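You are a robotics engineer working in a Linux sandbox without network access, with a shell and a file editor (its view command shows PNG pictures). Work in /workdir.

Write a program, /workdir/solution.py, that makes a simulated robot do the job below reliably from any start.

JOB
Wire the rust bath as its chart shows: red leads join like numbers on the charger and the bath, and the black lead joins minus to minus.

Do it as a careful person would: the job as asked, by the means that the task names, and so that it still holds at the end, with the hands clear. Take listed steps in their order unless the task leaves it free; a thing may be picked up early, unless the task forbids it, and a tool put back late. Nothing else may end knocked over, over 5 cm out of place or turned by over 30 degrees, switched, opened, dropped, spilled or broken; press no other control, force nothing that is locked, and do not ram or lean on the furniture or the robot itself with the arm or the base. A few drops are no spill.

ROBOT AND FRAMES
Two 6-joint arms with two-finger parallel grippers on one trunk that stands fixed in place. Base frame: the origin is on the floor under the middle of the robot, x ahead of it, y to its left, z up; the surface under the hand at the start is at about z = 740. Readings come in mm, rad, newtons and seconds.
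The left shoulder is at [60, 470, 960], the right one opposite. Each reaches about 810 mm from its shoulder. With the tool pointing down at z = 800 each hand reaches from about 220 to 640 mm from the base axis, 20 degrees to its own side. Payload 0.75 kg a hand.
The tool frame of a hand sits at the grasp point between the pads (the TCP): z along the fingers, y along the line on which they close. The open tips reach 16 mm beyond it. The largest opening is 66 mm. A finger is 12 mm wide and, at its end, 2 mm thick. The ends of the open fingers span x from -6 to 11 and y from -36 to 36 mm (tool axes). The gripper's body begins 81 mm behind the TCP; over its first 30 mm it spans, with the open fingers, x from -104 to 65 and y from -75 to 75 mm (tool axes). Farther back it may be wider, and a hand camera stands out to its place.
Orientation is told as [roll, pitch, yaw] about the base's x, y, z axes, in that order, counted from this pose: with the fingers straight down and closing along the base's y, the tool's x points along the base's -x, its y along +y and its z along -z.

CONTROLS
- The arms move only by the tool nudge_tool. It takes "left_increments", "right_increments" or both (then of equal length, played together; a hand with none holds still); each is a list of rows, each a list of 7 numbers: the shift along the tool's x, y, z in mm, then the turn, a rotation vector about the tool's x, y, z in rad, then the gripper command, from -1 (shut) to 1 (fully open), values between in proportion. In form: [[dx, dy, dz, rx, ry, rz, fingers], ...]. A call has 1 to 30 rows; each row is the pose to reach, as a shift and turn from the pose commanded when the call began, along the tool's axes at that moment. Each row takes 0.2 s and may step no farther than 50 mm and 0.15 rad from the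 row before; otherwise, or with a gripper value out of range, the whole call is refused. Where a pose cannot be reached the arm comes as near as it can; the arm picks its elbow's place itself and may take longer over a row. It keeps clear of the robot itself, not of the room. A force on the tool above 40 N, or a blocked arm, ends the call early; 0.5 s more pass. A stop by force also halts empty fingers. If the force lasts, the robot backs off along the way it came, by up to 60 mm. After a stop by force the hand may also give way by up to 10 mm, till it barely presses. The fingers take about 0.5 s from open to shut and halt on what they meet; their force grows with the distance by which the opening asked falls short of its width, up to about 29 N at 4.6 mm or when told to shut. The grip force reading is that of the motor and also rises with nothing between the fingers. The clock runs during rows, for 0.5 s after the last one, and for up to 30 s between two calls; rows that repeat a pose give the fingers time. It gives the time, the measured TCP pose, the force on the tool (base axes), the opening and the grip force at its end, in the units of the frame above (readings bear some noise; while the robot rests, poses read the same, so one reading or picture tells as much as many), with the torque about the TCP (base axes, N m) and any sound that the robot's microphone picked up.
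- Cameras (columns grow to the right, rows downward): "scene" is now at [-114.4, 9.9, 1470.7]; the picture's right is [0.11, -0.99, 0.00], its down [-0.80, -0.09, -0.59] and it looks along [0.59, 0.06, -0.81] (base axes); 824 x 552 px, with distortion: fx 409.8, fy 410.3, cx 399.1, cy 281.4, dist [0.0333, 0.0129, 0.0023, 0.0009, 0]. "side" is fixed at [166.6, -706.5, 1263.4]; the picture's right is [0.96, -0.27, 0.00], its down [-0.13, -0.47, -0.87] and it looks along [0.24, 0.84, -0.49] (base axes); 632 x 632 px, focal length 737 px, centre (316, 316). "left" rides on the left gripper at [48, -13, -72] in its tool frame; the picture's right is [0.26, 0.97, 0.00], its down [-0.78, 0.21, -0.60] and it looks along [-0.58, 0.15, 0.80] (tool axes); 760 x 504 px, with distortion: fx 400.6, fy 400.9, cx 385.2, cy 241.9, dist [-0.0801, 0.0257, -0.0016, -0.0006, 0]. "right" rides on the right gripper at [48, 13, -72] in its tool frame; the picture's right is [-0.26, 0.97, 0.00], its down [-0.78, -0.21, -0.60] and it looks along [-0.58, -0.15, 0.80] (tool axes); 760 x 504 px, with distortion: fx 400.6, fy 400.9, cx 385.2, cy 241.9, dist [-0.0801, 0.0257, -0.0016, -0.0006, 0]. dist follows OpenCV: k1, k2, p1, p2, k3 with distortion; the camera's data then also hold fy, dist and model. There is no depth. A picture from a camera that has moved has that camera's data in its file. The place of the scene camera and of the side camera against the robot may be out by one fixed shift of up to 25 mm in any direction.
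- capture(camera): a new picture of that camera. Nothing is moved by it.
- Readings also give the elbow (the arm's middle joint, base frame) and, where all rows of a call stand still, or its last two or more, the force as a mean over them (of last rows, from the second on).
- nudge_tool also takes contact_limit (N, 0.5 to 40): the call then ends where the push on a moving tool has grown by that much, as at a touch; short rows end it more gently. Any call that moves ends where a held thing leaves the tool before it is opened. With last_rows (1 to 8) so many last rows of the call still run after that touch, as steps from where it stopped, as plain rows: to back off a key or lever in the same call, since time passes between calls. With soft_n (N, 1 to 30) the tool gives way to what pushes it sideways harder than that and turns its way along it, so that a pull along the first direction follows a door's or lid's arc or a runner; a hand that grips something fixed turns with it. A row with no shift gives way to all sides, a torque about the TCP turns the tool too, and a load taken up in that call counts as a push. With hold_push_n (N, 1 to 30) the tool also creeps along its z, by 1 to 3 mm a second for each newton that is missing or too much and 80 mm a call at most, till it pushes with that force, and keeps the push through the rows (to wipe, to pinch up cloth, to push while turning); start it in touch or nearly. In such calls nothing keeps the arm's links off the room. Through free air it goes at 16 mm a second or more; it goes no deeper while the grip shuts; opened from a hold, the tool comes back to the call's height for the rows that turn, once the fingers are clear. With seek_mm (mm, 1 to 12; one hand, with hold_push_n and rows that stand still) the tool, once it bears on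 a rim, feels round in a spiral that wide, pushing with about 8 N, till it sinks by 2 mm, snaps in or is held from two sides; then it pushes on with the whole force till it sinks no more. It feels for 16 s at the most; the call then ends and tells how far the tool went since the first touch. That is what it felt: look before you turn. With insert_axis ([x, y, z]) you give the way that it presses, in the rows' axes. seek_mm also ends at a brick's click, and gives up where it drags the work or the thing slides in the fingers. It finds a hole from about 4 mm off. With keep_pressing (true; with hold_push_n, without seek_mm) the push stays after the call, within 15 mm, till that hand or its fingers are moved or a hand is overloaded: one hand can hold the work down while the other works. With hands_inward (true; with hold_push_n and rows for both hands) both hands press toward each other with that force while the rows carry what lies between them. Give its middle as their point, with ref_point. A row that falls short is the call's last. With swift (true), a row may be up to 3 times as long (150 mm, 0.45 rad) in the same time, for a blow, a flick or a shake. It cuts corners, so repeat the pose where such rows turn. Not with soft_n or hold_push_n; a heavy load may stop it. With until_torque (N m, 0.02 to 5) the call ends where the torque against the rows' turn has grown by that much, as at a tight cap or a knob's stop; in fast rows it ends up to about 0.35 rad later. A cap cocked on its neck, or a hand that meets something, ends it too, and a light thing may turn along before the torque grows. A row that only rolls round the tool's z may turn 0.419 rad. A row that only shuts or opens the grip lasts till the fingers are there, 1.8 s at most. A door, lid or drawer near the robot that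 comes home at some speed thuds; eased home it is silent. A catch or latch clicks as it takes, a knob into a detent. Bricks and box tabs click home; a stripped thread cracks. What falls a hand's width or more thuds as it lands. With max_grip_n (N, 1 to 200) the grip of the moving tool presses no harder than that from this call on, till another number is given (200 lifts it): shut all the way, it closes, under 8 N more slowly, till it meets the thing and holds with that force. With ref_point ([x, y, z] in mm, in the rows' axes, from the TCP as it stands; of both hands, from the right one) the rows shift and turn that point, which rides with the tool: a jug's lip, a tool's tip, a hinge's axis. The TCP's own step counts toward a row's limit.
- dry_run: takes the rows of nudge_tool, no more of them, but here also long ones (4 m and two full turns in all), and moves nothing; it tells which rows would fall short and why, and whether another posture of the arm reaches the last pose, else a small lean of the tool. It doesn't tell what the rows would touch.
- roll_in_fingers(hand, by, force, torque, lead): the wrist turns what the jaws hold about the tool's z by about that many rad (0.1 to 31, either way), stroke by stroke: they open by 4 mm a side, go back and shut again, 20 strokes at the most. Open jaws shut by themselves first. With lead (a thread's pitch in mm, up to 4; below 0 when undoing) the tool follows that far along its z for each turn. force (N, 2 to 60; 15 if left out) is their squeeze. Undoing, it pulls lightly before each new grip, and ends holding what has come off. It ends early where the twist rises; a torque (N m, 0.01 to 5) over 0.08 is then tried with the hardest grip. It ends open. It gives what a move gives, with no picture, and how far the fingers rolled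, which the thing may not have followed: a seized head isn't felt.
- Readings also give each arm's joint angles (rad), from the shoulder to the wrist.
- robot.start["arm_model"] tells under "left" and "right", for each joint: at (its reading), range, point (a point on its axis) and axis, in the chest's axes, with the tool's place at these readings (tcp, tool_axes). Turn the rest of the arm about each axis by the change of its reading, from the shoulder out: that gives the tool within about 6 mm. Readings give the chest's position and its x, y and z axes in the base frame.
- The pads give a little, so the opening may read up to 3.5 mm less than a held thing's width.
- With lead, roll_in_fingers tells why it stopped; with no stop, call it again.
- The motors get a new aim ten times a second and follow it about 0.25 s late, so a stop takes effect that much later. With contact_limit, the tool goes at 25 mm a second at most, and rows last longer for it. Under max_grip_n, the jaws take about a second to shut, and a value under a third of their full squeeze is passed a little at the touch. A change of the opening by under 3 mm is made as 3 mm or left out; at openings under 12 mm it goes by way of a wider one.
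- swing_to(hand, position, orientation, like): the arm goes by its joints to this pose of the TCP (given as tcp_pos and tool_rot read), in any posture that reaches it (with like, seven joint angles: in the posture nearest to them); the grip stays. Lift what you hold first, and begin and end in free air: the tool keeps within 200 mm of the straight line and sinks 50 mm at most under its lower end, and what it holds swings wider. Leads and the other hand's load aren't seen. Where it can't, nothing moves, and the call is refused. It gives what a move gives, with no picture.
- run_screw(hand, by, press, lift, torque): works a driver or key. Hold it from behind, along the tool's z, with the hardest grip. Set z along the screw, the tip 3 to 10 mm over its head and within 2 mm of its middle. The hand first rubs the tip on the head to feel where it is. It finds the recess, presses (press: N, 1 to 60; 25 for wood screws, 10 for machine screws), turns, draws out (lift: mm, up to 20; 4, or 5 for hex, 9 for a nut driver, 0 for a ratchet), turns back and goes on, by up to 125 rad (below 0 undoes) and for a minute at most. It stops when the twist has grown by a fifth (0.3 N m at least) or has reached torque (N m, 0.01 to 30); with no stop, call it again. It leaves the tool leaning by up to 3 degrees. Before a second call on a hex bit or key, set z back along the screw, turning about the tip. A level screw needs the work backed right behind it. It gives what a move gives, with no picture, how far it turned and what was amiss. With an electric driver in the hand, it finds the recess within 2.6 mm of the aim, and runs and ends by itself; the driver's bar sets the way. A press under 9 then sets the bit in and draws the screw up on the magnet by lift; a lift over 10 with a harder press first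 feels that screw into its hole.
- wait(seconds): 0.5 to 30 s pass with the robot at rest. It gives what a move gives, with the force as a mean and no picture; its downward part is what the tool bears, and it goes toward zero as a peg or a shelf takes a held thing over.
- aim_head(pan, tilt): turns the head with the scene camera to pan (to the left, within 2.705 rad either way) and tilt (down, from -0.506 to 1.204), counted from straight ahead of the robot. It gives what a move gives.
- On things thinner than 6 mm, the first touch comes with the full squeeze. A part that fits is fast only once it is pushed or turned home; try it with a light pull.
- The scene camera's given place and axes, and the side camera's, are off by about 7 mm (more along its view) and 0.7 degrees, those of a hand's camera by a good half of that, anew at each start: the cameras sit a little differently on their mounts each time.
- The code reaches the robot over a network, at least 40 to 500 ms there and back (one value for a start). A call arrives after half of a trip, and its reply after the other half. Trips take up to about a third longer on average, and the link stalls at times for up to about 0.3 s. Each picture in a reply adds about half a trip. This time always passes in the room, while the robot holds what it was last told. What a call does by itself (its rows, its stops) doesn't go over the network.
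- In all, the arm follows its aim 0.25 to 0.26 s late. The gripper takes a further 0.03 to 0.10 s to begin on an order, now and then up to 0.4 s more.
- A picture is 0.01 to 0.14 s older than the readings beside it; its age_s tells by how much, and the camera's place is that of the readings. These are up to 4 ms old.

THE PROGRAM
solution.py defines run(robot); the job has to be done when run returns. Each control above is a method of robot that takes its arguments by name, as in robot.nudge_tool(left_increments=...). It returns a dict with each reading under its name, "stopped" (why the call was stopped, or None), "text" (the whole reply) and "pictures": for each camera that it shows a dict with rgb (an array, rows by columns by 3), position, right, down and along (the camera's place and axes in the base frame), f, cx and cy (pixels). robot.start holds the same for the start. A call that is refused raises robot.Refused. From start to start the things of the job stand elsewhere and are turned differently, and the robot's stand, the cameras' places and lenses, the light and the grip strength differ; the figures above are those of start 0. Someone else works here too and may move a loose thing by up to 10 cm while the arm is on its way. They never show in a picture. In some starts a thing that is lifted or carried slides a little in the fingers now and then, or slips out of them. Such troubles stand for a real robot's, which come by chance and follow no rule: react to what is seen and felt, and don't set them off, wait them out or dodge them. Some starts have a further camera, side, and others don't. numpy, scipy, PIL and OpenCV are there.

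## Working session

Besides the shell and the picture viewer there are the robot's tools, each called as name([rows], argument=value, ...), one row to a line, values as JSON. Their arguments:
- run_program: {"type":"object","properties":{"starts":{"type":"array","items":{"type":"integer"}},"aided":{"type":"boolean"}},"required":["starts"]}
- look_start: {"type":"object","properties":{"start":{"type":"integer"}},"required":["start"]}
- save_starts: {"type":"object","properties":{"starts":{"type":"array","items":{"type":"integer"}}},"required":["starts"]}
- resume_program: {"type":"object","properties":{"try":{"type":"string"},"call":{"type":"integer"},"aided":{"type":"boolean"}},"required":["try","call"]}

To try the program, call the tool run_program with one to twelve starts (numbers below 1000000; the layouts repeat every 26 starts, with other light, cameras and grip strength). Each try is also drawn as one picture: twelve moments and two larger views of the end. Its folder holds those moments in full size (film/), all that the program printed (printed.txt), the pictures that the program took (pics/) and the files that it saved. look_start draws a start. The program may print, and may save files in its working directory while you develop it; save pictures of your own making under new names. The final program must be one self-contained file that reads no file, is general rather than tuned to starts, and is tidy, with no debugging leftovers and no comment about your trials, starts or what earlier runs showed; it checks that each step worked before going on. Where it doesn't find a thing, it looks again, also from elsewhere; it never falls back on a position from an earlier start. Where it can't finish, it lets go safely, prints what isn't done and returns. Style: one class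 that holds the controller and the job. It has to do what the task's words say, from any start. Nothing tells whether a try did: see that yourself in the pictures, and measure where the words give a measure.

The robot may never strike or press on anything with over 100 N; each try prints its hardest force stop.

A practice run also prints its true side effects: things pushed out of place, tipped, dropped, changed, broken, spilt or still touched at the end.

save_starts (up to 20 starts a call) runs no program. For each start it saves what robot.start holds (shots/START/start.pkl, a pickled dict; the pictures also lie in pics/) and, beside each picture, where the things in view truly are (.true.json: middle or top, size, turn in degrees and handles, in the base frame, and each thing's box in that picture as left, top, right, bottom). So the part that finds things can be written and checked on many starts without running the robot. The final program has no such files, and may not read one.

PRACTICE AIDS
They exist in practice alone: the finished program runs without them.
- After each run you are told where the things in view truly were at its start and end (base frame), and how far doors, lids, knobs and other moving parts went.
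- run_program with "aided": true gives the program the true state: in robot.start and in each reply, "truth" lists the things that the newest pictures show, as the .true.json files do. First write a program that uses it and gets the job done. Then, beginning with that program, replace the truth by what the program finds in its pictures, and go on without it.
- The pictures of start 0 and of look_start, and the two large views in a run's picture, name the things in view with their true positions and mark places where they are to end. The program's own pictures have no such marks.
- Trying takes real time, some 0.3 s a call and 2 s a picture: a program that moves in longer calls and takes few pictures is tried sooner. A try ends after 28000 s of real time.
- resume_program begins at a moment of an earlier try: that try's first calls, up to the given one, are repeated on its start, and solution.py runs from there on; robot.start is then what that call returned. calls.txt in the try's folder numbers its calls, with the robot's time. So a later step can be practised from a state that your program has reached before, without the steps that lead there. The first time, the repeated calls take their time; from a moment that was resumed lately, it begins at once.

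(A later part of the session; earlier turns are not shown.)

```bash
cd /workdir && sed -n 1,520p ctl.py
```

```text
class Mishap(Exception):
    """A step did not go as it should."""


class Wiring:
    """Joins the charger and the bath, one plug at a time, in an order that keeps the cords off the empty sockets."""

    CHARGER_ORDER = ("minus", "4", "3", "2", "1")
    BATH_ORDER = ("1", "2", "minus", "3", "4")
    SLANT = np.radians(51)
    LOOKOUTS = np.array([(70, 20, 85, 0.6), (45, 12, 35, 0.25), (20, 8, 13, 0)])

    def __init__(self, robot):
        self.robot = robot
        self.last = robot.start
        self.shoulder = {hand: np.array(self.last["chest position"]) + np.array(self.last["chest axes"]).T
                         @ robot.start["arm_model"][hand]["point"][1] for hand in SIDES}
        self.grip = {hand: 66. for hand in SIDES}
        self.lag = {hand: np.zeros(6) for hand in SIDES}
        self.mount = {}
        for hand in SIDES:
            p, R = self.pose(hand)
            view = make_view(robot.start["pictures"][hand])
            at, axes = R.T @ (view.p - p), R.T @ view.R
            self.mount[hand] = Bag(told_p=at, told_R=axes, p=at, R=axes, quality=0.)
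        self.offset = {hand: np.zeros(3) for hand in SIDES}
        self.devices = [charger_model(), bath_model()]
        for device in self.devices:
            device.p, device.heading, device.seen_by = None, 0., {}
        self.plugs = []
        self.leads = {}
        self.held = None
        self.scene = None
        self.table = np.zeros(CELLS.shape[:2], bool)

    # ---------------------------------------------------------------- moving

    def pose(self, hand):
        return (np.array(self.last[hand + "_tcp_pos"], float),
                Rotation.from_euler("xyz", self.last[hand + "_tool_rot"]).as_matrix() @ STRAIGHT_DOWN)

    def width(self, hand):
        return self.last[hand + "_grip_width"]

    def chain(self, hand, change=np.zeros(6)):
        """The tool's pose on the chest and its Jacobian, with the joints turned by change from their readings."""
        model, angles = self.robot.start["arm_model"][hand], self.last[hand + "_joint angles"]
        R, shift, joints = np.eye(3), np.zeros(3), []
        for i, more in zip(JOINTS, change):
            axis, point = R @ model["axis"][i], R @ model["point"][i] + shift
            joints.append((axis, point))
            swing = turn(axis * (angles[i] + more - model["at"][i]))
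            R, shift = swing @ R, swing @ (shift - point) + point
        p = R @ model["tcp"] + shift
        return p, R @ np.transpose(model["tool_axes"]), np.stack([np.r_[np.cross(axis, p - point), axis] for axis, point in joints], 1)

    def joint_step(self, hand, twist):
        """The turns of the joints that shift and turn the tool by twist."""
        p, R, _ = self.chain(hand)
        goal, step, weight = (p + twist[:3], turn(twist[3:]) @ R), np.zeros(6), np.repeat([1, 200], 3)
        for _ in range(3):
            *pose, J = self.chain(hand, step)
            J = J * weight[:, None]
            step = step + np.linalg.solve(J.T @ J + 25 * np.eye(6), J.T @ (twist_between(pose, goal) * weight))
        return step

    def send(self, hand, poses, origin=None, **options):
        """Plays poses, counted from origin, on one hand."""
        p, R = origin or self.pose(hand)
        fingers = float(np.clip(self.grip[hand] / 33 - 1, -1, 1))
        rows = [[*map(float, R.T @ (q - p)), *map(float, turn_of(R.T @ Q)), fingers] for q, Q in poses]
        try:
            self.last = self.robot.nudge_tool(**{hand + "_increments": rows}, **options)
        except self.robot.Refused as refusal:
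            raise Mishap(f"a move was refused: {refusal}")
        if self.last["stopped"]:
            self.lag[hand] = PLAY * [0, 1, 0, 0, 0, 0]
        if self.held and "snap" in self.last["text"]:
            self.held.home = True
        if self.held and self.held.hand == hand and self.width(hand) < 8 and not self.held.home:
            self.held.plug.p, self.held.plug.seen = np.r_[self.pose(hand)[0][:2], LYING], False
            self.held = None
            raise Mishap("the plug slipped out of the fingers")
        if self.last["stopped"]:
            raise Mishap(f"the {hand} arm was stopped: {self.last['stopped']}")

    def angles(self, hand, p, R):
        """Heading, lean and roll of a pose, with the heading counted round from the way the arm points."""
        heading, roll, lean = Rotation.from_matrix(R @ STRAIGHT_DOWN).as_euler("ZXY")
        arm = heading_of(p - 200 * R[:, 2] - self.shoulder[hand])
        return np.array([arm + wrapped(heading - arm), -lean, roll])

    def path(self, hand, start, goal, step):
        """Poses from start to goal: in a straight line, or bowed toward the shoulder and upward as reach, room and cord ask."""
        a, b = self.angles(hand, *start), self.angles(hand, *goal)
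        inward, far = level(heading_of(self.shoulder[hand] - (start[0] + goal[0]) / 2)), np.linalg.norm(goal[0] - start[0])

        def comfort(poses):
            return np.min([(self.ease(hand, p, R), self.room(hand, p - self.offset[hand], R, self.grip[hand]) / 100,
                            self.slack(p - self.offset[hand]) / 400) for p, R in poses], 0)

        enough, paths = np.minimum(comfort([start, goal]), 0.3) - [0.12, 0.04, 0.03], []
        for bow in sorted((x * inward + z * UP for x in (0, 30, 60, 100) for z in (0, 35, 70, 110)), key=np.linalg.norm):
            n = int(max((far + 3 * np.linalg.norm(bow)) / step, np.linalg.norm(b - a) / 0.115)) + 1
            poses = [(start[0] + k * (goal[0] - start[0]) + bow * np.sin(np.pi * k), tool_axes(*(a + k * (b - a))))
                     for k in np.arange(1, n + 1) / n]
            spare = (comfort(poses) - enough).min()
            if spare >= 0 or (far < 100 and np.linalg.norm(b - a) < 0.5):
                return poses
            paths.append((spare - np.linalg.norm(bow) / 1000, poses))
        return max(paths, key=lambda path: path[0])[1]

    def move(self, hand, p, R, within=None, step=35.):
        """Goes straight to a pose through free air, then corrects on the readings till it is within so many mm."""
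        for _ in range(6):
            poses = [self.pose(hand)] + self.path(hand, self.pose(hand), (p, R), step)
            if len(poses) <= 3:
                self.creep(hand, p, R)
            else:
                self.send(hand, poses[1:21])
                self.lag[hand] = PLAY * np.sign(self.joint_step(hand, 0.2 * twist_between(*poses[:21][-2:])))
            if len(poses) <= 21:
                break
        for _ in range(5):
            miss = twist_between(self.pose(hand), (p, R))
            if np.linalg.norm(miss[:3]) > 45 or np.linalg.norm(miss[3:]) > 0.25:
                raise Mishap(f"the {hand} arm fell short")
            if not within or np.linalg.norm(miss * [1, 1, 0.5, 100, 100, 100]) < within:
                break
            self.creep(hand, p, R)

    def creep(self, hand, p, R, free=True, push=0., **options):
        """A short, exact move. Each joint is told to go further by the lag of its friction, and by what it gives under
        a downward push (N) on the held pin. In free air that lag is known anew for each joint that moves."""
        start, lag, J = self.pose(hand), self.lag[hand], self.chain(hand)[2]
        step = self.joint_step(hand, twist_between(start, (p, R)))
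        way = step + self.joint_step(hand, np.r_[-2 * np.sign(push) * UP, 0, 0, 0])
        lead = np.where(np.abs(way) > 0.0008, np.sign(way) * PLAY, np.clip(lag, -PLAY, PLAY))
        if push:
            lead = lead + J.T @ np.r_[-push * UP, np.cross(R @ (self.held.p + TIP * self.held.axis), -push * UP)] / STIFFNESS
        knots = [lag, lead, lead + step]
        changes = [a + k * (b - a) for a, b in zip(knots, knots[1:])
                   for n in [int(np.linalg.norm(J @ (b - a) * np.repeat([1, 150], 3)) / (5 if push else 14)) + 1] for k in np.arange(1, n + 1) / n]
        self.send(hand, [self.chain(hand, change)[:2] for change in changes[-30:]], self.chain(hand, lag)[:2], **options)
        moved = -self.joint_step(hand, twist_between(self.pose(hand), start))
        lag = lead + step - moved
        self.lag[hand] = np.where(np.abs(moved) > 0.0026, np.sign(moved) * PLAY, np.clip(lag, -PLAY, PLAY)) if free else lag

    def lower(self, hand, p, R, doubt):
        """Lowers the hand on the vertical through p till it rests lightly on something, which is due within doubt mm of p.

        Returns how high above p it stands."""
        now = self.pose(hand)[0][2] - p[2]
        for height in np.arange(doubt + 4, -doubt - 5, -2.5):
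            if height < now - 1:
                self.creep(hand, p + height * UP, R, free=height > doubt)
                before, now = now, self.pose(hand)[0][2] - p[2]
                if height + 2.2 < now < doubt + 1 and now > before - 1.2:
                    break
        return now

    def bear(self, hand, R, push, **options):
        """Presses the held plug down with push (N) till it sinks no further."""
        line = self.pose(hand)[0]
        for _ in range(6):
            before = self.pose(hand)[0][2]
            self.creep(hand, np.r_[line[:2], before], R, free=False, push=push, **options)
            if self.pose(hand)[0][2] > before - 0.7:
                break

    def set_grip(self, hand, width, force=200.):
        self.grip[hand] = width
        self.send(hand, [self.pose(hand)] * 3, max_grip_n=force)

    def park(self, hand):
        home = np.array([300., 430 * SIDES[hand], 1030])
        p, R = self.pose(hand)
        if np.linalg.norm(p - home) < 40:
            return
        try:
            if p[2] < 930:
                self.move(hand, np.r_[p[:2] - unit(p[:2] - self.shoulder[hand][:2]) * (p[0] > 380) * 30, 950], R)
            self.grip[hand] = 66.
            self.move(hand, home, STRAIGHT_DOWN, step=45.)
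        except Mishap:
            try:
                self.last = self.robot.swing_to(hand=hand, position=home.tolist(), orientation=[0., 0., 0.],
                                                like=list(self.robot.start[hand + "_joint angles"]))
            except self.robot.Refused as refusal:
                raise Mishap(f"the {hand} arm can't get clear: {refusal}")

    # ---------------------------------------------------------------- reach and room

    def ease(self, hand, p, R):
        """How far the arm stays from its limits at a pose: at least 1 when at ease, below 0 when it can't get there."""
        upper, fore = 305.9, 300.
        wrist = p - 200 * R[:, 2] - self.shoulder[hand]
        far = np.linalg.norm(wrist)
        if not 150 < far < 600:
            return -1 - abs(far - 600) / 100
        out, rise = level(heading_of(wrist)), np.arcsin(wrist[2] / far)
        shoulder = rise + np.arccos((upper ** 2 + far ** 2 - fore ** 2) / (2 * upper * far))
        slope = rise - np.arccos((fore ** 2 + far ** 2 - upper ** 2) / (2 * fore * far))
        forearm, side, z = out * np.cos(slope) + UP * np.sin(slope), np.cross(UP, out), R[:, 2]
        hinge = unit(np.cross(forearm, z))
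        bend = np.arccos(np.clip(forearm @ z, -1, 1))
        twist = np.arctan2(z @ side, z @ np.cross(side, forearm))
        spin = np.arctan2(R[:, 1] @ np.cross(z, hinge), R[:, 1] @ hinge)
        facing = wrapped(heading_of(np.cross(R[:, 1], UP)) - heading_of(wrist))
        return min((598 - far) / 40, (shoulder - 0.2) / 0.1, (bend - 0.2) / 0.25, (2.12 - bend) / 0.15,
                   (2.75 - abs(twist)) / 0.3, (2.85 - max(abs(spin), abs(facing))) / 0.3)

    def socket(self, device, name):
        return device.p + turn(UP * device.heading) @ device.sockets[name]

    def slack(self, p):
        """How much cord is to spare with the held plug at p."""
        mate = self.held and self.held.plug.mate
        return CORD - np.linalg.norm(p - (self.socket(*mate.socket) + 30 * UP if mate.socket else mate.p)) if mate else CORD

    def room(self, hand, p, R, width, but=None):
        """The gap between the gripper and the fixed or standing things, leaving aside the plug or device that it works on;
        p is in the scene camera's reckoning."""
        local, finger = gripper_points(hand, width)
        points = local @ R.T + p
        gaps = [points[~finger, 2].min() - TABLE - 9,
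                box_distance(points + self.offset[hand], np.array([-130., 0, 633]), 0, [300, 900, 200]).min() - 5]
        for device in self.devices:
            if device.p is None:
                continue
            doubt = -5 if device is but else 0.08 * np.linalg.norm(local - [0, 0, 15], axis=1)
            for x, deep, wide, top in device.solids:
                centre = device.p + x * level(device.heading) + (top - 100 - device.top) * UP
                resting = finger * any(plug is but and plug.p[2] > top for plug in self.plugs)
                gaps.append((box_distance(points, centre, device.heading, [deep, wide, 100]) - doubt + 16 * resting).min())
            gaps += [box_distance(points, self.socket(device, name) + UP * 20, 0, [7, 7, 22]).min() for name in device.filled]
            gaps.append(box_distance(points, np.array([device.p[0] + 240, 0, 850]), 0, [100, 900, 180]).min())
        for plug in self.plugs:
            if plug.socket is None and plug.seen and plug is not but and points[:, 2].min() < plug.p[2] + 33:
                gaps.append(box_distance(points, plug.p, heading_of(plug.axis), [14, 6, 6]).min() + 7)
        return min(gaps)

    def grasp(self, p, axis, slant, roll, flip=False):
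        """The pose and the opening that take a lying plug, with the fingers at slant to its axis and their tips on the table."""
        R = tool_axes(heading_of(axis) + np.pi * (not flip), slant - np.pi / 2, roll)
        width = 31 - 22 * abs(roll)
        low = -np.min(np.stack(grid((-1.6, 8.3), (-width / 2 - 2, width / 2 + 2), [15]), 1) @ R[2])
        rise = unit(UP - R[:, 1] * R[2, 1])
        return p - axis * (10 if slant < 1.1 else 2) + rise * (low - 7.5) / rise[2], R, width

    def grasp_merit(self, hand, plug, p, axis, style):
        q, R, width = self.grasp(p, axis, *style)
        merit = min(1, *(self.ease(hand, q + self.offset[hand] + UP * up, R) for up in (0, 90)))
        return min(merit, (self.room(hand, q, R, width, plug) - 2) / 12) if merit > 0 else merit

    def sure_merit(self, hand, plug, p, axis, slant, swing):
        """The merit of a grasp for plugging that still holds if the plug lies turned by swing, either way."""
        merit = 1.
        for angle in (0, swing, -swing):
            if merit > 0:
                merit = min(merit, self.grasp_merit(hand, plug, p, turn(UP * angle) @ axis, (slant, 0, False)))
        return merit

    def best_grasp(self, hand, plug, to_insert, at=None):
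        """The best way for a hand to take a plug, as it lies or at another pose, as (merit, style); merit is below 0 if
        there is none. Ways that have failed count less."""
        p, axis = at or (plug.p, plug.axis)
        ways = [(self.grasp_merit(hand, plug, p, axis, style) * (0.85 - 1.5 * abs(roll) - 0.7 * (UPRIGHT - slant)), style)
< truncated lines 269-282 >
...et, as (merit, heading)."""
        axis = np.array([np.sin(self.SLANT), 0, np.cos(self.SLANT)])
        held = Bag(p=9 * axis + [-4, 0, 3], axis=axis)
        socket = self.socket(device, name)
        shift = device.seen_by[hand].p - device.p if hand in device.seen_by else self.offset[hand]
        ranked = []
        for heading in device.heading + np.radians(np.arange(-60, 61, 7.5)):
            poses = [self.plugging_pose(hand, socket, heading, held, *at) for at in ((0, 0, -16), (0, 6, 0), (45, 0, 0), *self.LOOKOUTS[1:])]
            merit = min(1, *(self.ease(hand, p + shift, R) for p, R in poses))
            if merit > 0:
                merit = min(merit, *((self.room(hand, p, R, 26, device) - 1) / 8 for p, R in poses))
                merit *= 1 - 0.5 * abs(heading - device.heading)
            ranked.append((merit, heading))
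        return max(ranked)

    # ---------------------------------------------------------------- looking

    def look(self, hand):
        """A picture of a hand's camera, placed by the fingers that it sees."""
        view, mount, width = make_view(self.robot.capture(camera=hand)["pictures"][hand]), self.mount[hand], self.width(hand)
        R = view.R @ mount.told_R.T
        p = view.p - R @ mount.told_p
        if mount.quality < 0.9 and width > 25:
            view.p, view.R = mount.told_p, mount.told_R
            fingers = finger_outline(width)
            fit = fit_outline(view, lambda x: placed(fingers, x[:3] + view.p - turn(x[3:]) @ view.p, turn(x[3:])),
                              [4, 4, 4, .005, .005, .005], [40, 30, 20, 10, 5, 3, 2])
            if fit.good.mean() > max(mount.quality, 0.4):
                back = turn(-fit.x[3:])
                mount.p, mount.R, mount.quality = mount.told_p - back @ fit.x[:3], back @ mount.told_R, fit.good.mean()
        view.p, view.R, view.tcp = p + R @ mount.p, R @ mount.R, p
        view.hidden = finger_mask(view, p, R, width)
        return view

    def open_table(self, eye, spots, margin=4.):
        """Which spots lie before or beside the devices, and are not covered by them as seen from eye."""
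        free = spots[:, 0] < max(device.p[0] for device in self.devices) + 70
        for device in self.devices:
            for z in np.linspace(LYING, device.top, 6):
                at = spots + (eye - spots) * (z - LYING) / (eye[2] - LYING)
                free &= box_distance(at, device.p, device.heading, [*device.half, 200]) > margin - 12 * (z > LYING)
        return free

    def find_devices(self, view):
        for device in self.devices:
            guess = (np.array([520, 50, device.top]), np.eye(3), 300) if device.p is None else (device.p, turn(UP * device.heading), 130)
            found = find_device(view, device, *guess, 0.55, [8, 8, .5, .005, .005, .08], 8)
            if found.score < 0.3:
                raise Mishap(f"the {device.name} is not in sight")
            for known in device.seen_by.values():
                known.p = known.p + found.p - device.p
            device.p, device.heading = found.p, heading_of(found.R[:, 0])

    def loose_plugs(self, view, lift, shift=np.zeros(3)):
        """The plugs that lie on the table or on the charger; shift is where the view's camera takes the scene camera's origin to be."""
        charger, eye = self.devices[0], view.p - shift
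        seen = lying_plugs(view, LYING, lift, lambda spots: self.open_table(eye, spots - shift))
        seen += lying_plugs(view, charger.top + 7.5, lift, lambda spots: box_distance(spots - shift, charger.p, charger.heading, [*charger.half, 99]) < 0)
        return [plug for plug in seen if plug.edges > 0.55 and plug.paint > 0.22]

    def stands(self, device, name):
        """How clearly the scene picture shows the plug standing in a socket, from 0 to 1."""
        at, colour = self.socket(device, name), device.filled[name].colour
        across = unit(np.cross(at - self.scene.p, UP))
        return min(sample(self.scene.paint, colour, project(self.scene, at + up[:, None] * UP + aside[:, None] * across)).mean()
                   for up, aside in (grid(heights, (-4, -2, 0, 2, 4)) for heights in ((2, 4, 6), (15, 18, 21))))

    def survey(self):
        """With the hands out of the way, finds the devices and the loose plugs, and checks the plugged ones."""
        for hand in sorted(SIDES, key=lambda hand: self.pose(hand)[0][2]):
            self.park(hand)
        if self.scene is None:
            self.last = self.robot.aim_head(pan=0.1, tilt=0.9)
        self.scene = make_view(self.robot.capture(camera="scene")["pictures"]["scene"])
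        self.find_devices(self.scene)
        for plug in self.plugs:
            plug.seen = False
            if plug.socket and self.stands(*plug.socket) < 0.2:
                print(f"the plug is out of socket {plug.socket[1]} of the {plug.socket[0].name}")
                del plug.socket[0].filled[plug.socket[1]]
                plug.p, plug.socket, plug.stirred = self.socket(*plug.socket), None, True
        self.follow(self.loose_plugs(self.scene, 0.5))
        self.table |= self.spanned()

    def spanned(self):
        """The cells between the things that stand and lie on the table."""
        points = [device.p + turn(UP * device.heading) @ [0, side * device.half[1], 0] for device in self.devices for side in (1, -1)]
        points += [plug.p + s * plug.axis for plug in self.plugs if plug.socket is None and plug.seen for s in (-24, 30)]
        hull = cv2.convexHull(np.stack(cell_of(np.array(points))[::-1], 1).astype(np.int32))
        return cv2.fillConvexPoly(np.zeros(self.table.shape, np.uint8), hull, 1).astype(bool)

    def follow(self, seen):
        """Matches the plugs in a picture to those that are missing, which stay about where they were unless their lead was
        handled; the rest are new."""
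        loose = [plug for plug in self.plugs if plug.socket is None and not plug.seen]
        cost = np.array([[(np.sqrt(np.linalg.norm(a.p - b.p)) + 3 * (1 - a.axis @ b.axis)) * (0.4 if a.stirred else 1)
                          + 1000 * (a.colour != b.colour) - 8 * b.edges - 6 * (a.stirred or not a.missed) for b in seen]
                         for a in loose]).reshape(len(loose), len(seen))
        new = set(range(len(seen)))
        for i, j in zip(*linear_sum_assignment(np.minimum(cost, 0))):
            if cost[i, j] < 0:
                loose[i].p, loose[i].axis, loose[i].seen, loose[i].stirred = seen[j].p, seen[j].axis, True, False
                new.remove(j)
        for plug in loose:
            plug.missed = not plug.seen
        for plug in (seen[j] for j in new):
            if sum(known.colour == plug.colour for known in self.plugs if known.mate) < (8 if plug.colour == RED else 2):
                self.plugs.append(Bag(p=plug.p, axis=plug.axis, colour=plug.colour, seen=True, missed=False, stirred=False,
                                      mate=None, socket=None, tried=[], laid=[]))
        self.pair()
        if sum(plug.mate is not None for plug in self.plugs) == 10:
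            self.plugs = [plug for plug in self.plugs if plug.mate]

    def pair(self):
        """Finds out which plugs are the two ends of one lead, which lies stretched across the table, by following the cords."""
        for colour in (RED, DARK):
            single = [plug for plug in self.plugs if plug.mate is None and plug.colour == colour and plug.seen]
            left = [i for i, plug in enumerate(single) if plug.axis[1] > 0]
            right = [i for i, plug in enumerate(single) if plug.axis[1] <= 0]
            if not left or not right:
                continue
            length = cord_lengths(self.scene, np.array([plug.p - 28 * plug.axis for plug in single]), colour)
            spans = np.array([[single[i].p - single[j].p for j in right] for i in left])
            fits = (np.abs(spans[..., 0]) < 200) & (380 < spans[..., 1]) & (spans[..., 1] < 590)
            for i, j in zip(*linear_sum_assignment(length[left][:, right] + 0.03 * spans[..., 0] ** 2 + 1e6 * ~fits)):
                if fits[i, j]:
                    single[left[i]].mate, single[right[j]].mate = single[right[j]], single[left[i]]

    def match(self, hand, seen):
        """Tells which of the known plugs each one in a hand's picture is (or None), by the pattern that they make."""
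        known = [plug for plug in self.plugs if plug.socket is None and plug.seen]
        trust = np.array([plug.edges * ramp(np.linalg.norm((plug.p - self.pose(hand)[0])[:2]), 240, 120) for plug in seen])
        best = (0., [None] * len(seen))
        for shift in [a.p - b.p for a in seen for b in known if a.colour == b.colour]:
            off = np.linalg.norm((shift - self.offset[hand])[:2])
            gaps = np.array([[np.linalg.norm((a.p - b.p - shift)[:2]) + 99 * (a.colour != b.colour) + 20 * (1 - a.axis @ b.axis)
                              for b in known] for a in seen])
            merit = trust @ np.maximum(1 - gaps.min(1) / 18, 0) + 0.8 - off / 40
            if off < 60 and merit > best[0]:
                best = (merit, [known[gap.argmin()] if gap.min() < 14 else None for gap in gaps])
        return best[1]

    def spot(self, hand, plug):
        """Finds a plug in the picture of a hand above it."""
        seen = [other for other in lying_plugs(self.look(hand), plug.p[2]) if other.edges > 0.62 and other.paint > 0.2]
        for other, known in zip(seen, self.match(hand, seen)):
            if known is plug:
                return other.p, unit(other.axis * [1, 1, 0])
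        raise Mishap("the plug is not where it was")

    def viewpoint(self, spot):
        """The merit, the hand and the pose for a look at a spot of the table from nearly straight above."""
        views = []
        for hand in SIDES:
            for aside, lean in zip(*grid(np.arange(-1.5, 1.6, 0.5), (-0.45, -0.2, 0.05))):
                R = tool_axes(heading_of(spot - self.shoulder[hand]) + aside, lean)
                p = spot - R @ [-72, 0, 190]
                merit = min(1, self.ease(hand, p + self.offset[hand], R), (self.room(hand, p, R, 66) - 25) / 20)
                views.append((merit * (0.5 - lean - 0.15 * abs(aside)), hand, p + self.offset[hand], R))
        return max(views, key=lambda view: view[0])

    def search(self, near, found):
        """Looks over the table with the hands' cameras, from near outward, till found() holds."""
        middle = np.mean([device.p for device in self.devices], 0)
        spots = np.stack(grid((200, middle[0] - 150, middle[0]), middle[1] + np.arange(-300, 301, 200), [LYING]), 1)
        for spot in [np.r_[near[:2], LYING], *sorted(spots, key=lambda spot: np.linalg.norm(spot - near))]:
            merit, hand, p, R = self.viewpoint(spot)
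            if merit <= 0:
                continue
            self.park(next(other for other in SIDES if other != hand))
            self.move(hand, np.r_[p[:2], max(p[2], 980)], R)
            self.move(hand, p, R)
            seen = self.loose_plugs(self.look(hand), 6., self.offset[hand])
            new = [plug for plug, known in zip(seen, self.match(hand, seen)) if known is None]
            for plug in new:
                plug.p = np.r_[(plug.p - self.offset[hand])[:2], LYING if plug.p[2] < 790 else self.devices[0].top + 7.5]
            self.follow(new)
            if found():
                return self.park(hand)
        raise Mishap("a plug is nowhere to be seen")

    def gauge(self, view, anew=False):
        """Measures how the plug sits in the fingers, and hides it in the view."""
        held, mount = self.held, self.mount[self.held.hand]
        own = Bag(**{**vars(view), "p": mount.p, "R": mount.R, "edge": view.hue})
        own.hidden = finger_mask(own, np.zeros(3), np.eye(3), self.width(held.hand) + 1, [-SIDES[held.hand]])
        best = fit_held(own, held.p, held.axis, held.plug.colour, False)
        if anew or best.ends < 0.7:
            moved = fit_held(own, held.p * [1, 0, 1], unit(held.axis * [1, 0, 1]), held.plug.colour, True)
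            if anew or moved.ends > best.ends + 0.2:
                best = moved
        if best.score < 0.45 or best.ends < 0.3:
            raise Mishap("the plug does not sit well in the fingers")
        held.p, held.axis = best.p, best.axis
        hull = cv2.convexHull(best.fit.px.round().astype(np.int32))
        view.hidden |= cv2.fillConvexPoly(np.zeros(view.hidden.shape, np.uint8), hull, 1).astype(bool)

    def sight(self, hand, device, name, *spans):
        """Finds a device in a hand's picture, within the least of these spans (mm) that holds it. Its top is level, which
        tells how the hand truly stands. Returns how much of the socket's surroundings a cord covers, or None if the device
        is not seen."""
        view = self.look(hand)
        self.gauge(view)
        known = self.belief(hand, device)
        view.p, view.R = view.tcp + known.tilt @ (view.p - view.tcp), known.tilt @ view.R
        upright, fits = turn(UP * device.heading), []
        for span, lift in [(span, 0) for span in spans] + [(spans[-1], lift * min(1, spans[-1] / 15)) for lift in (7, -7)]:
            spread = np.repeat([10, .06], 3) * min(1, span / 25)
            fits.append(find_device(view, device, known.p + lift * UP, upright, span, 0.15 * (span > 20), spread, min(6., 1 + span / 5), view.tcp))
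            if fits[-1].score > 0.45:
                break
        found = max(fits, key=lambda fit: fit.score)
        if found.score < 0.3 and found.discs[name] < 14:
            return None
        wrong = upright @ found.R.T
        device.seen_by[hand] = Bag(p=view.tcp + wrong @ (found.p - view.tcp), tilt=wrong @ known.tilt)
        px = project(view, found.p + (device.sockets[name] + device.watched) @ found.R.T)
        return np.mean((sample(view.paint, RED, px) + sample(view.paint, DARK, px) > 0.6) & in_sight(view, px))

    def belief(self, hand, device):
        """Where a device stands by a hand's readings, and the turn that takes the read axes of its tool to the true ones."""
        return device.seen_by.get(hand) or Bag(p=device.p + self.offset[hand], tilt=np.eye(3))

    # ---------------------------------------------------------------- handling

    def take(self, hand, plug, to_insert):
        _, style = self.best_grasp(hand, plug, to_insert)
        plug.tried.append((hand, style))
        q, R, width = self.grasp(plug.p + self.offset[hand], plug.axis, *style)
        self.grip[hand] = 66.
        self.move(hand, q + UP * 150 - 30 * level(heading_of(q - self.shoulder[hand])), R)
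        self.move(hand, q + UP * 90, R)
        p, axis = self.spot(hand, plug)
        self.grip[hand] = width
        for height in (40, 17, 17, 17):
            q, R, _ = self.grasp(p, axis, *style)
            if self.ease(hand, q, R) < -0.2:
                raise Mishap("the plug lies turned out of reach")
            self.move(hand, q + UP * height, R, within=2.)
```

```bash
cd /workdir && sed -n 262,286p ctl.py; echo ......; sed -n 520,910p ctl.py
```

```text
        return merit

    def best_grasp(self, hand, plug, to_insert, at=None):
        """The best way for a hand to take a plug, as it lies or at another pose, as (merit, style); merit is below 0 if
        there is none. Ways that have failed count less."""
        p, axis = at or (plug.p, plug.axis)
        ways = [(self.grasp_merit(hand, plug, p, axis, style) * (0.85 - 1.5 * abs(roll) - 0.7 * (UPRIGHT - slant)), style)
                for slant in (UPRIGHT, 1.25) for roll in (0, -0.13, 0.13, -0.24, 0.24, -0.33, 0.33)
                for style in [(slant, roll, False), (slant, roll, True)][:2 - to_insert]]
        if to_insert:
            ways.append((self.sure_merit(hand, plug, p, axis, self.SLANT, 0.12), (self.SLANT, 0, False)))
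        return max((merit * 0.4 ** plug.tried.count((hand, style)), style) for merit, style in ways)

    def plugging_pose(self, hand, socket, heading, held, back=0., aside=0., up=0., lean=0.):
        """The pose that holds the tip of the pin so far before a socket, to the hand's own side of it and above it."""
        R, left = tool_axes(heading, self.SLANT), np.cross(UP, level(heading))
        R = turn(left * lean) @ aligning(R @ held.axis, -UP) @ R
        return socket - back * level(heading) + aside * SIDES[hand] * left + up * UP - R @ (held.p + TIP * held.axis), R

    def best_heading(self, hand, device, name):
        """The best side from which a hand can plug into a socket, as (merit, heading)."""
        axis = np.array([np.sin(self.SLANT), 0, np.cos(self.SLANT)])
        held = Bag(p=9 * axis + [-4, 0, 3], axis=axis)
        socket = self.socket(device, name)
        shift = device.seen_by[hand].p - device.p if hand in device.seen_by else self.offset[hand]
......
            self.move(hand, q + UP * height, R, within=2.)
            view = self.look(hand)
            seen = [other for other in lying_plugs(view, p[2], allowed=lambda spots: np.linalg.norm(spots - p, axis=1) < 30)
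                    if other.colour == plug.colour and other.edges > 0.4 and np.linalg.norm(other.p - p) < 18]
            if not seen:
                raise Mishap("the plug is no longer under the hand")
            p, axis = seen[0].p, unit(seen[0].axis * [1, 1, 0])
            q, R, _ = self.grasp(p, axis, *style)
            if height < 20 and np.linalg.norm((q - self.pose(hand)[0])[:2]) < 2.5:
                break
        for other in SIDES:
            if other == hand or not self.offset[other].any():
                self.offset[other] = (p - plug.p) * [1, 1, 0]
        plug.stirred = plug.mate.stirred = True
        if self.lower(hand, q, R, 6) > 11:
            raise Mishap("the fingers do not get down to the plug")
        self.creep(hand, *self.pose(hand), free=False)
        self.set_grip(hand, 0.)
        if not 11 < self.width(hand) < 17:
            self.set_grip(hand, 32.)
            raise Mishap("the fingers did not close on the plug")
        q, R = self.pose(hand)
        self.held = Bag(hand=hand, plug=plug, p=R.T @ (np.r_[p[:2], q[2] - 6] - q), axis=R.T @ axis, style=style, home=False)
        self.move(hand, q + UP * 85 - 15 * axis, R, step=25.)
        plug.tried = []
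        self.gauge(self.look(hand), anew=True)

    def hover(self, p, axis, style, height):
        """Brings the held plug so high over a spot of the table. Returns the pose in which it would lie there."""
        hand = self.held.hand
        q, R, _ = self.grasp(p + self.offset[hand], axis, *style)
        here = self.pose(hand)[0]
        if here[2] > q[2] + 120:
            self.move(hand, np.r_[q[:2] - 30 * unit(q[:2] - self.shoulder[hand][:2]), min(here[2], 930)], R)
        self.move(hand, q + UP * 70 - 20 * axis, R)
        self.move(hand, q + UP * height, R, within=4.)
        return q, R

    def lay(self, p, axis, doubt):
        held, hand = self.held, self.held.hand
        q, R = self.hover(p, axis, (held.style[0], 0, held.style[2]), doubt + 13)
        self.lower(hand, q, R, doubt)
        held.plug.p, held.plug.axis = p, axis
        held.plug.laid.append((p, axis))
        self.held = None
        self.set_grip(hand, 30.)
        self.move(hand, self.pose(hand)[0] + UP * 60, R)

    def misfit(self):
        """By how much the held plug's slant (rad) and its place along its own axis (mm) differ from those for plugging."""
        return np.arctan2(self.held.axis[0], self.held.axis[2]) - self.SLANT, self.held.p @ self.held.axis - 10.5

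    def sits_well(self):
        return np.all(np.abs(self.misfit()) < (0.14, 4))

    def trim(self):
        """Brings the held plug into its place for plugging. Pressed flat on the table in a light grip, it turns between the
        pads till the fingertips meet the table; taken anew a little higher, it turns further."""
        held, hand = self.held, self.held.hand
        for _ in range(3):
            if self.sits_well():
                return
            held.style = (self.SLANT, 0, False)
            _, p, axis = self.better_place(held.plug, None, {hand: (1, held.style)})
            held.plug.laid.append((p, axis))
            _, R = self.hover(p, axis, held.style, 28)
            for again in range(3):
                if again:
                    slant, along = self.misfit()
                    R = self.grasp(p, axis, self.SLANT - np.clip(slant, -0.04 * again, 0.04 * again), 0)[1]
                    self.set_grip(hand, 20.)
                    self.move(hand, self.pose(hand)[0] + along * axis + min(1.5 + 15 * abs(slant), 5) * UP, R, within=1.5)
                    held.p = held.p - along * held.axis
                    self.set_grip(hand, 0., 5.)
                self.bear(hand, R, 5., max_grip_n=5.)
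                self.creep(hand, *self.pose(hand), free=False)
                held.axis = unit(held.axis + 2 * R.T @ axis)
                self.gauge(self.look(hand), anew=True)
                if self.sits_well():
                    break
            self.set_grip(hand, 0.)
            self.move(hand, self.pose(hand)[0] + UP * 70, R, step=25.)
            self.gauge(self.look(hand), anew=True)
        if not self.sits_well():
            raise Mishap("the plug does not take its slant")

    def rake(self, plug):
        """Draws a plug out with the fingertips from where it lies too close to something to be gripped."""
        ways = []
        for heading in heading_of(plug.axis) + np.array([1.1, 1.57, 2.04, -1.1, -1.57, -2.04]):
            out = -level(heading)
            gain, far = max((min(0.5, max(self.best_grasp(hand, plug, False, (plug.p + far * out, plug.axis))[0] for hand in SIDES)) - far / 400, far)
                            for far in (20, 35, 50, 70))
            if gain <= 0:
                continue
            for hand in SIDES:
                for lean, beyond in zip(*grid((0.15, 0.3, 0.45, 0.6), (16, 11, 6))):
                    R = tool_axes(heading, lean)
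                    grasp = -beyond * out - 7 * UP - R @ [8.3, 0, 15]
                    ease = min(self.ease(hand, plug.p + self.offset[hand] + grasp + more, R) for more in (0, far * out, 60 * (out + UP)))
                    merit = min(1, ease, (self.room(hand, plug.p + grasp, R, 12, plug) + 1) / 5)
                    ways.append((merit * (gain + beyond / 16 - 0.4 * lean + 0.2 * abs(np.cross(out, plug.axis)[2])), hand, grasp, R, out, far + beyond - 7))
        merit, hand, grasp, R, out, far = max(ways, key=lambda way: way[0], default=(0,) * 6)
        if merit <= 0:
            raise Mishap("the plug is out of the hands' reach")
        for height in (130, 60):
            self.move(hand, plug.p + self.offset[hand] + grasp + 60 * out + height * UP, R, within=8.)
        q = self.spot(hand, plug)[0] * [1, 1, 0] + plug.p[2] * UP + grasp
        self.grip[hand] = 12.
        self.move(hand, q + 26 * UP, R, within=2.)
        q = q + (self.lower(hand, q, R, 12) + 1) * UP
        plug.stirred = True
        for part in np.linspace(0, far, int(far / 12) + 2)[1:]:
            self.creep(hand, q + part * out, R)
        self.move(hand, q + far * out + 70 * UP, R)
        plug.p, plug.tried = plug.p + (far - 7) * out, []

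    def aim(self, device, name, heading, *offsets):
        """The pose to ask of the holding hand so that the pin truly stands at these offsets from a socket."""
        known = self.belief(self.held.hand, device)
        p, R = self.plugging_pose(self.held.hand, self.socket(device, name) + known.p - device.p, heading, self.held, *offsets)
        return p, known.tilt.T @ R

    def approach(self, device, name, heading):
        """Brings the pin close to a socket by sight, and starts again from further off where it loses sight of it.

        Tells whether a cord lies near the socket."""
        hand = self.held.hand
        lookouts = self.LOOKOUTS.copy()
        while lookouts[0, 0] < 170 and self.ease(hand, *self.aim(device, name, heading, *lookouts[0])) < 0.4:
            lookouts[0] += (12, 0, -2, -0.02)
        p, R = self.aim(device, name, heading, *lookouts[0])
        before = [p + [-back, 0, -10] for back in (40, 20)]
        self.move(hand, next((q for q in before if self.ease(hand, q, R) > 0.3), p), R)
        for again in range(3):
            covered = []
            for offsets, within, spans in zip(lookouts, (12., 5., 2.5), ((110,), (18, 30), (6, 15))):
                self.move(hand, *self.aim(device, name, heading, *(offsets + again * np.array([12, -4, 3, 0]))), within=within)
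                covered.append(self.sight(hand, device, name, *spans))
                if covered[-1] is None:
                    break
            else:
                return max(covered[1:]) > 0.03
            device.seen_by.pop(hand, None)
        raise Mishap(f"the {hand} hand does not see the {device.name}")

    def alight(self, device, name, heading, aside, drift=np.zeros(3)):
        """Sets the pin down lightly, so far beside a socket, allowing for the drift of the arm. Returns the pose aimed at."""
        hand = self.held.hand
        p, R = self.aim(device, name, heading, 0, aside)
        if self.pose(hand)[0][2] < p[2] + 5:
            self.creep(hand, np.r_[self.pose(hand)[0][:2], p[2] + 9], R)
        self.move(hand, p - drift + 9 * UP, R, within=2.5)
        self.lower(hand, p - drift, R, 2)
        return p, R

    def sweep(self, device, name, heading):
        """Runs the pin round a socket from beside it, to push any cord out of the way."""
        hand = self.held.hand
        for angle in np.radians(np.arange(0, 406, 45)):
            p, R = self.aim(device, name, heading, 10.5 * np.sin(angle), 10.5 * np.cos(angle))
            self.creep(hand, np.r_[p[:2], max(self.pose(hand)[0][2], p[2] - 2)], R, free=False, push=1.5)

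    def sound(self, device, name):
        """With the pin pressed on a device's top, learns how far it is from the camera, which a picture tells only roughly."""
        held, hand = self.held, self.held.hand
        self.sight(hand, device, name, 2, 6)
        (p, R), known = self.pose(hand), self.belief(hand, device)
        ball, R = held.p + (TIP - PIN) * held.axis, known.tilt @ R
        ray = unit(ball - self.mount[hand].p)
        held.p = held.p + ray * np.clip((known.p[2] + PIN - (p + R @ ball)[2]) / (R @ ray)[2], -6, 6)

    def press(self, top):
        """Pushes the held plug down ever harder from where its pin has come to rest, twisting it to and fro once it is in the
        hole, and easing off if the hand wanders; top is the hand's height with the pin's tip at the rim. Returns the depth."""
        hand, tip, force = self.held.hand, self.held.p + TIP * self.held.axis, 5.
        p, R = self.pose(hand)
        line, depth = p + R @ tip, top - p[2]
        for side in (1, -1) * 12:
            (p, Q), home = self.pose(hand), self.held.home
            at = p + Q @ tip
            line = at if depth < 5 else line
            Q = turn(UP * 0.07 * side * (depth > 5 and not home)) @ R
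            self.creep(hand, np.r_[line[:2], at[2]] - Q @ tip, Q, free=False, push=force)
            p, Q = self.pose(hand)
            before, depth = depth, top - p[2]
            force += 2.5 * (depth < before + 1.5 and not self.held.home)
            if (home or force > (26 if depth > 3.5 else 10) or np.linalg.norm(self.last[hand + "_force"]) > 34
                    or np.linalg.norm((p + Q @ tip - line)[:2]) > 6):
                break
        self.creep(hand, *self.pose(hand), free=False)
        return depth

    def insert(self, device, name):
        held, hand = self.held, self.held.hand
        _, heading = self.best_heading(hand, device, name)
        in_the_way, drift = self.approach(device, name, heading), np.zeros(3)
        for attempt in range(8):
            if attempt % 3 == 0:
                _, R = self.alight(device, name, heading, 7.5)
                self.bear(hand, R, 3.5)
                if in_the_way or attempt:
                    self.sweep(device, name, heading)
                    self.bear(hand, R, 3.5)
                self.sound(device, name)
            p, R = self.alight(device, name, heading, 0, drift)
            drift = drift + 0.6 * np.clip(self.pose(hand)[0] - p, -2.5, 2.5) * [1, 1, 0]
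            depth = self.press(p[2])
            if depth > 3.5:
                break
            self.sound(device, name)
        for _ in range(3):
            if not held.home and depth > 3.5:
                if depth > 9:
                    self.regrip(np.clip(depth - 11, 0, 5))
                depth = self.press(self.pose(hand)[0][2] + min(depth, 11))
        if not held.home:
            raise Mishap("the plug does not go home")
        self.held = None
        held.plug.socket, device.filled[name] = (device, name), held.plug
        self.set_grip(hand, 26.)
        p, R = self.pose(hand)
        self.move(hand, p - 45 * level(heading) + 16 * UP, R)
        self.move(hand, p - 70 * level(heading) + 90 * UP, R)

    def regrip(self, rise):
        """Takes the plug, which stands in its socket, anew and so many mm higher."""
        hand = self.held.hand
        self.set_grip(hand, 22.)
        p, R = self.pose(hand)
        self.move(hand, p + rise * UP, R, within=1.5)
        self.held.p = self.held.p + (self.pose(hand)[0] - p)[2] * self.held.axis
        self.set_grip(hand, 0.)

    # ---------------------------------------------------------------- the job

    def free_places(self, plug, anchor):
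        """Spots and directions on the table where a plug may be laid, with their costs, the best first; anchor is the socket
        of the lead's other end."""
        busy = np.maximum(cord_map(self.scene, RED), cord_map(self.scene, DARK)) > 0.7
        busy &= box_distance(CELLS, plug.p - 4 * plug.axis, heading_of(plug.axis), [40, 16, 99]) > 0
        gap = CELL * cv2.distanceTransform((~busy).astype(np.uint8), cv2.DIST_L2, 5)
        solid = np.min([box_distance(CELLS, device.p, device.heading, [*device.half, 200]) for device in self.devices], 0)
        spots = CELLS[::3, ::3][(self.table & (gap > 5) & (solid > 14))[::3, ::3]] * [1, 1, 0] + LYING * UP
        spots = spots[self.open_table(self.scene.p, spots, 14)]
        index, heading = grid(np.arange(len(spots)), np.radians(np.arange(0, 360, 12)))
        spots, axes = spots[index], np.c_[np.cos(heading), np.sin(heading), 0 * heading]
        cost = np.linalg.norm(spots - plug.p, axis=1) / 250 + 0.7 * (1 - axes @ plug.axis)
        for s, t, need in ((-20, 0, 7), (-10, 0, 11), (0, 0, 11), (10, 0, 11), (20, 0, 5), (28, 0, 5), (2, 16, 7), (2, -16, 7)):
            cells = cell_of(spots + s * axes + t * np.cross(UP, axes))
            cost += 0.6 * np.maximum(1 - gap[cells] / need, 0) + 9 * (solid[cells] < need + 2)
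        rear = spots - 24 * axes
        for p, axis in plug.laid:
            cost += 0.7 * np.exp(-np.linalg.norm(spots - p, axis=1) / 30 - 2 * (1 - axes @ axis))
        if anchor is not None:
            span = np.linalg.norm((rear - anchor)[:, :2], axis=1)
            cost += np.maximum(span - SLACK, 0) / 50 + 9 * (span > SLACK + 70)
        if plug.mate.socket is None:
            cost += np.maximum(np.linalg.norm(rear - plug.mate.p, axis=1) - (CORD - 30), 0) / 70
        return [(spots[i], axes[i], cost[i]) for i in np.argsort(cost)[:6000]]

    def better_place(self, plug, taker, ways, anchor=None):
        """One of the hands in ways (each with its best grasp), and a place to which it can move a plug so that the hand
        named taker, if any, can take it for plugging, even if the cord turns it somewhat."""
        best = (np.inf,)
        for p, axis, cost in self.free_places(plug, self.socket(*plug.mate.socket) if plug.mate.socket else anchor):
            if cost > best[0]:
                break
            for hand, (own, (slant, _, flip)) in ways.items():
                merit = self.grasp_merit(hand, plug, p, axis, (slant, 0, flip)) if own > 0 else 0
                if taker and merit > 0.2:
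                    merit = min(merit + 0.3, max(self.sure_merit(taker, plug, p, axis, slant, 0.4) for slant in (UPRIGHT, 1.25)))
                if merit > 0.2:
                    best = min(best, (cost + 1.5 * (1 - merit) + 1 - own, hand, p, axis), key=lambda way: way[0])
        if len(best) == 1:
            raise Mishap("there is no way to move the plug to a better place")
        return best[1:]

    def graspable(self, plug):
        return max(self.best_grasp(hand, plug, False)[0] for hand in SIDES) > 0.05

    def shift(self, plug, taker, anchor=None):
        if not self.graspable(plug):
            return self.rake(plug)
        hand, p, axis = self.better_place(plug, taker, {hand: self.best_grasp(hand, plug, False) for hand in SIDES}, anchor)
        self.take(hand, plug, False)
        self.lay(p, axis, 12)

    def put_back(self):
        """After a mishap, lays down the plug that a hand still holds, which may have to be twisted out of a socket first."""
        held, hand = self.held, self.held.hand
        start, R = self.pose(hand)
        if start[2] < 940:
            for i, pull in enumerate(range(2, 28, 3)):
                Q = turn(UP * 0.07 * (-1) ** i) @ R
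                self.creep(hand, np.r_[start[:2], self.pose(hand)[0][2] + 4] + (R - Q) @ held.p, Q, free=False, push=-pull)
                if self.pose(hand)[0][2] > start[2] + 18:
                    break
            self.creep(hand, *self.pose(hand), free=False)
            self.move(hand, np.r_[start[:2] - 30 * unit(start[:2] - self.shoulder[hand][:2]), min(start[2] + 90, 970)], R)
        self.lay(*self.better_place(held.plug, hand, {hand: (1, held.style)})[1:], 28)

    def way(self, plug, device, name):
        """The cost of putting a plug into a socket, the hand that does it, and whether it can take the plug as it lies."""
        ways = []
        for hand in SIDES:
            reach = self.best_heading(hand, device, name)[0]
            take = self.best_grasp(hand, plug, True)[0]
            ways.append(((1 - reach) * 2 + 50 * (reach <= 0.1) + (1 - take if take > 0.15 else 3), hand, take > 0.15))
        return min(ways)

    def whole_leads(self, name):
        """The plugs of the known leads that are not yet spoken for and have the colour for these sockets."""
        return [plug for plug in self.plugs if plug.colour == (DARK if name == "minus" else RED)
                and plug.mate and not any(end is plug or end is plug.mate for end in self.leads.values())]

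    def choose_plug(self, device, name):
        """The plug for a socket. Like-named sockets get the farthest loose lead of their colour, and each its nearer end."""
        if name not in self.leads:
            if not self.whole_leads(name):
                self.search(np.array([200, self.devices[0].p[1] + 130, LYING]), lambda: self.whole_leads(name))
            self.leads[name] = max(self.whole_leads(name), key=lambda plug: plug.p[0] + plug.mate.p[0])
        ends = [plug for plug in (self.leads[name], self.leads[name].mate) if plug.socket is None]
        return max(ends, key=lambda plug: plug.p[1] if device is self.devices[0] else -plug.p[1])

    def dragged_well(self, plug, socket):
        """Whether a plug stays clear of the devices when its other end drags it toward a socket."""
        away = (plug.p - socket) * [1, 1, 0]
        pull = np.linalg.norm(away) - SLACK
        return pull < 25 or all(box_distance(plug.p - pull * unit(away), device.p, device.heading, [*device.half, 200]) > 27 for device in self.devices)

    def advance(self, device, name):
        """Takes the next step toward filling a socket: plugs its plug in, or lays one end of its lead ready."""
        plug = self.choose_plug(device, name)
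        if not plug.seen:
            plug.stirred = True
            self.search(plug.p, lambda: plug.seen)
        mate, socket = plug.mate, self.socket(device, name)
        _, hand, ready = self.way(plug, device, name)
        if not ready:
            self.shift(plug, hand)
        elif mate.seen and len(mate.tried + mate.laid) < 2 and not self.dragged_well(mate, socket):
            self.shift(mate, self.way(mate, self.devices[device is self.devices[0]], name)[1], socket)
        else:
            self.take(hand, plug, True)
            self.trim()
            self.insert(device, name)

    def recover(self):
        """Leaves both hands empty."""
        for _ in range(2):
            try:
                if self.held:
                    self.put_back()
            except Mishap as mishap:
                print(mishap)
        self.held = None
        for hand in SIDES:
            if self.grip[hand] < 20:
                try:
                    self.set_grip(hand, 30.)
                except Mishap as mishap:
                    print(mishap)

    def empty_sockets(self):
        return [(device, name) for device, names in zip(self.devices, (self.CHARGER_ORDER, self.BATH_ORDER)) for name in names
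                if name not in device.filled]

    def run(self):
        steps = Counter()
        while steps["mishaps"] < 40:
            try:
                self.survey()
                due = [(device, name) for device, name in self.empty_sockets() if steps[device.name, name] < 10]
                if not due:
                    break
                device, name = due[0]
                steps[device.name, name] += 1
                self.advance(device, name)
            except Mishap as mishap:
                print(f"mishap: {mishap}")
                steps["mishaps"] += 1
                self.recover()
        empty = ", ".join(f"{name} of the {device.name}" for device, name in self.empty_sockets())
        print(f"not wired: {empty}" if empty else "all five leads are plugged in")


def run(robot):
    Wiring(robot).run()
```

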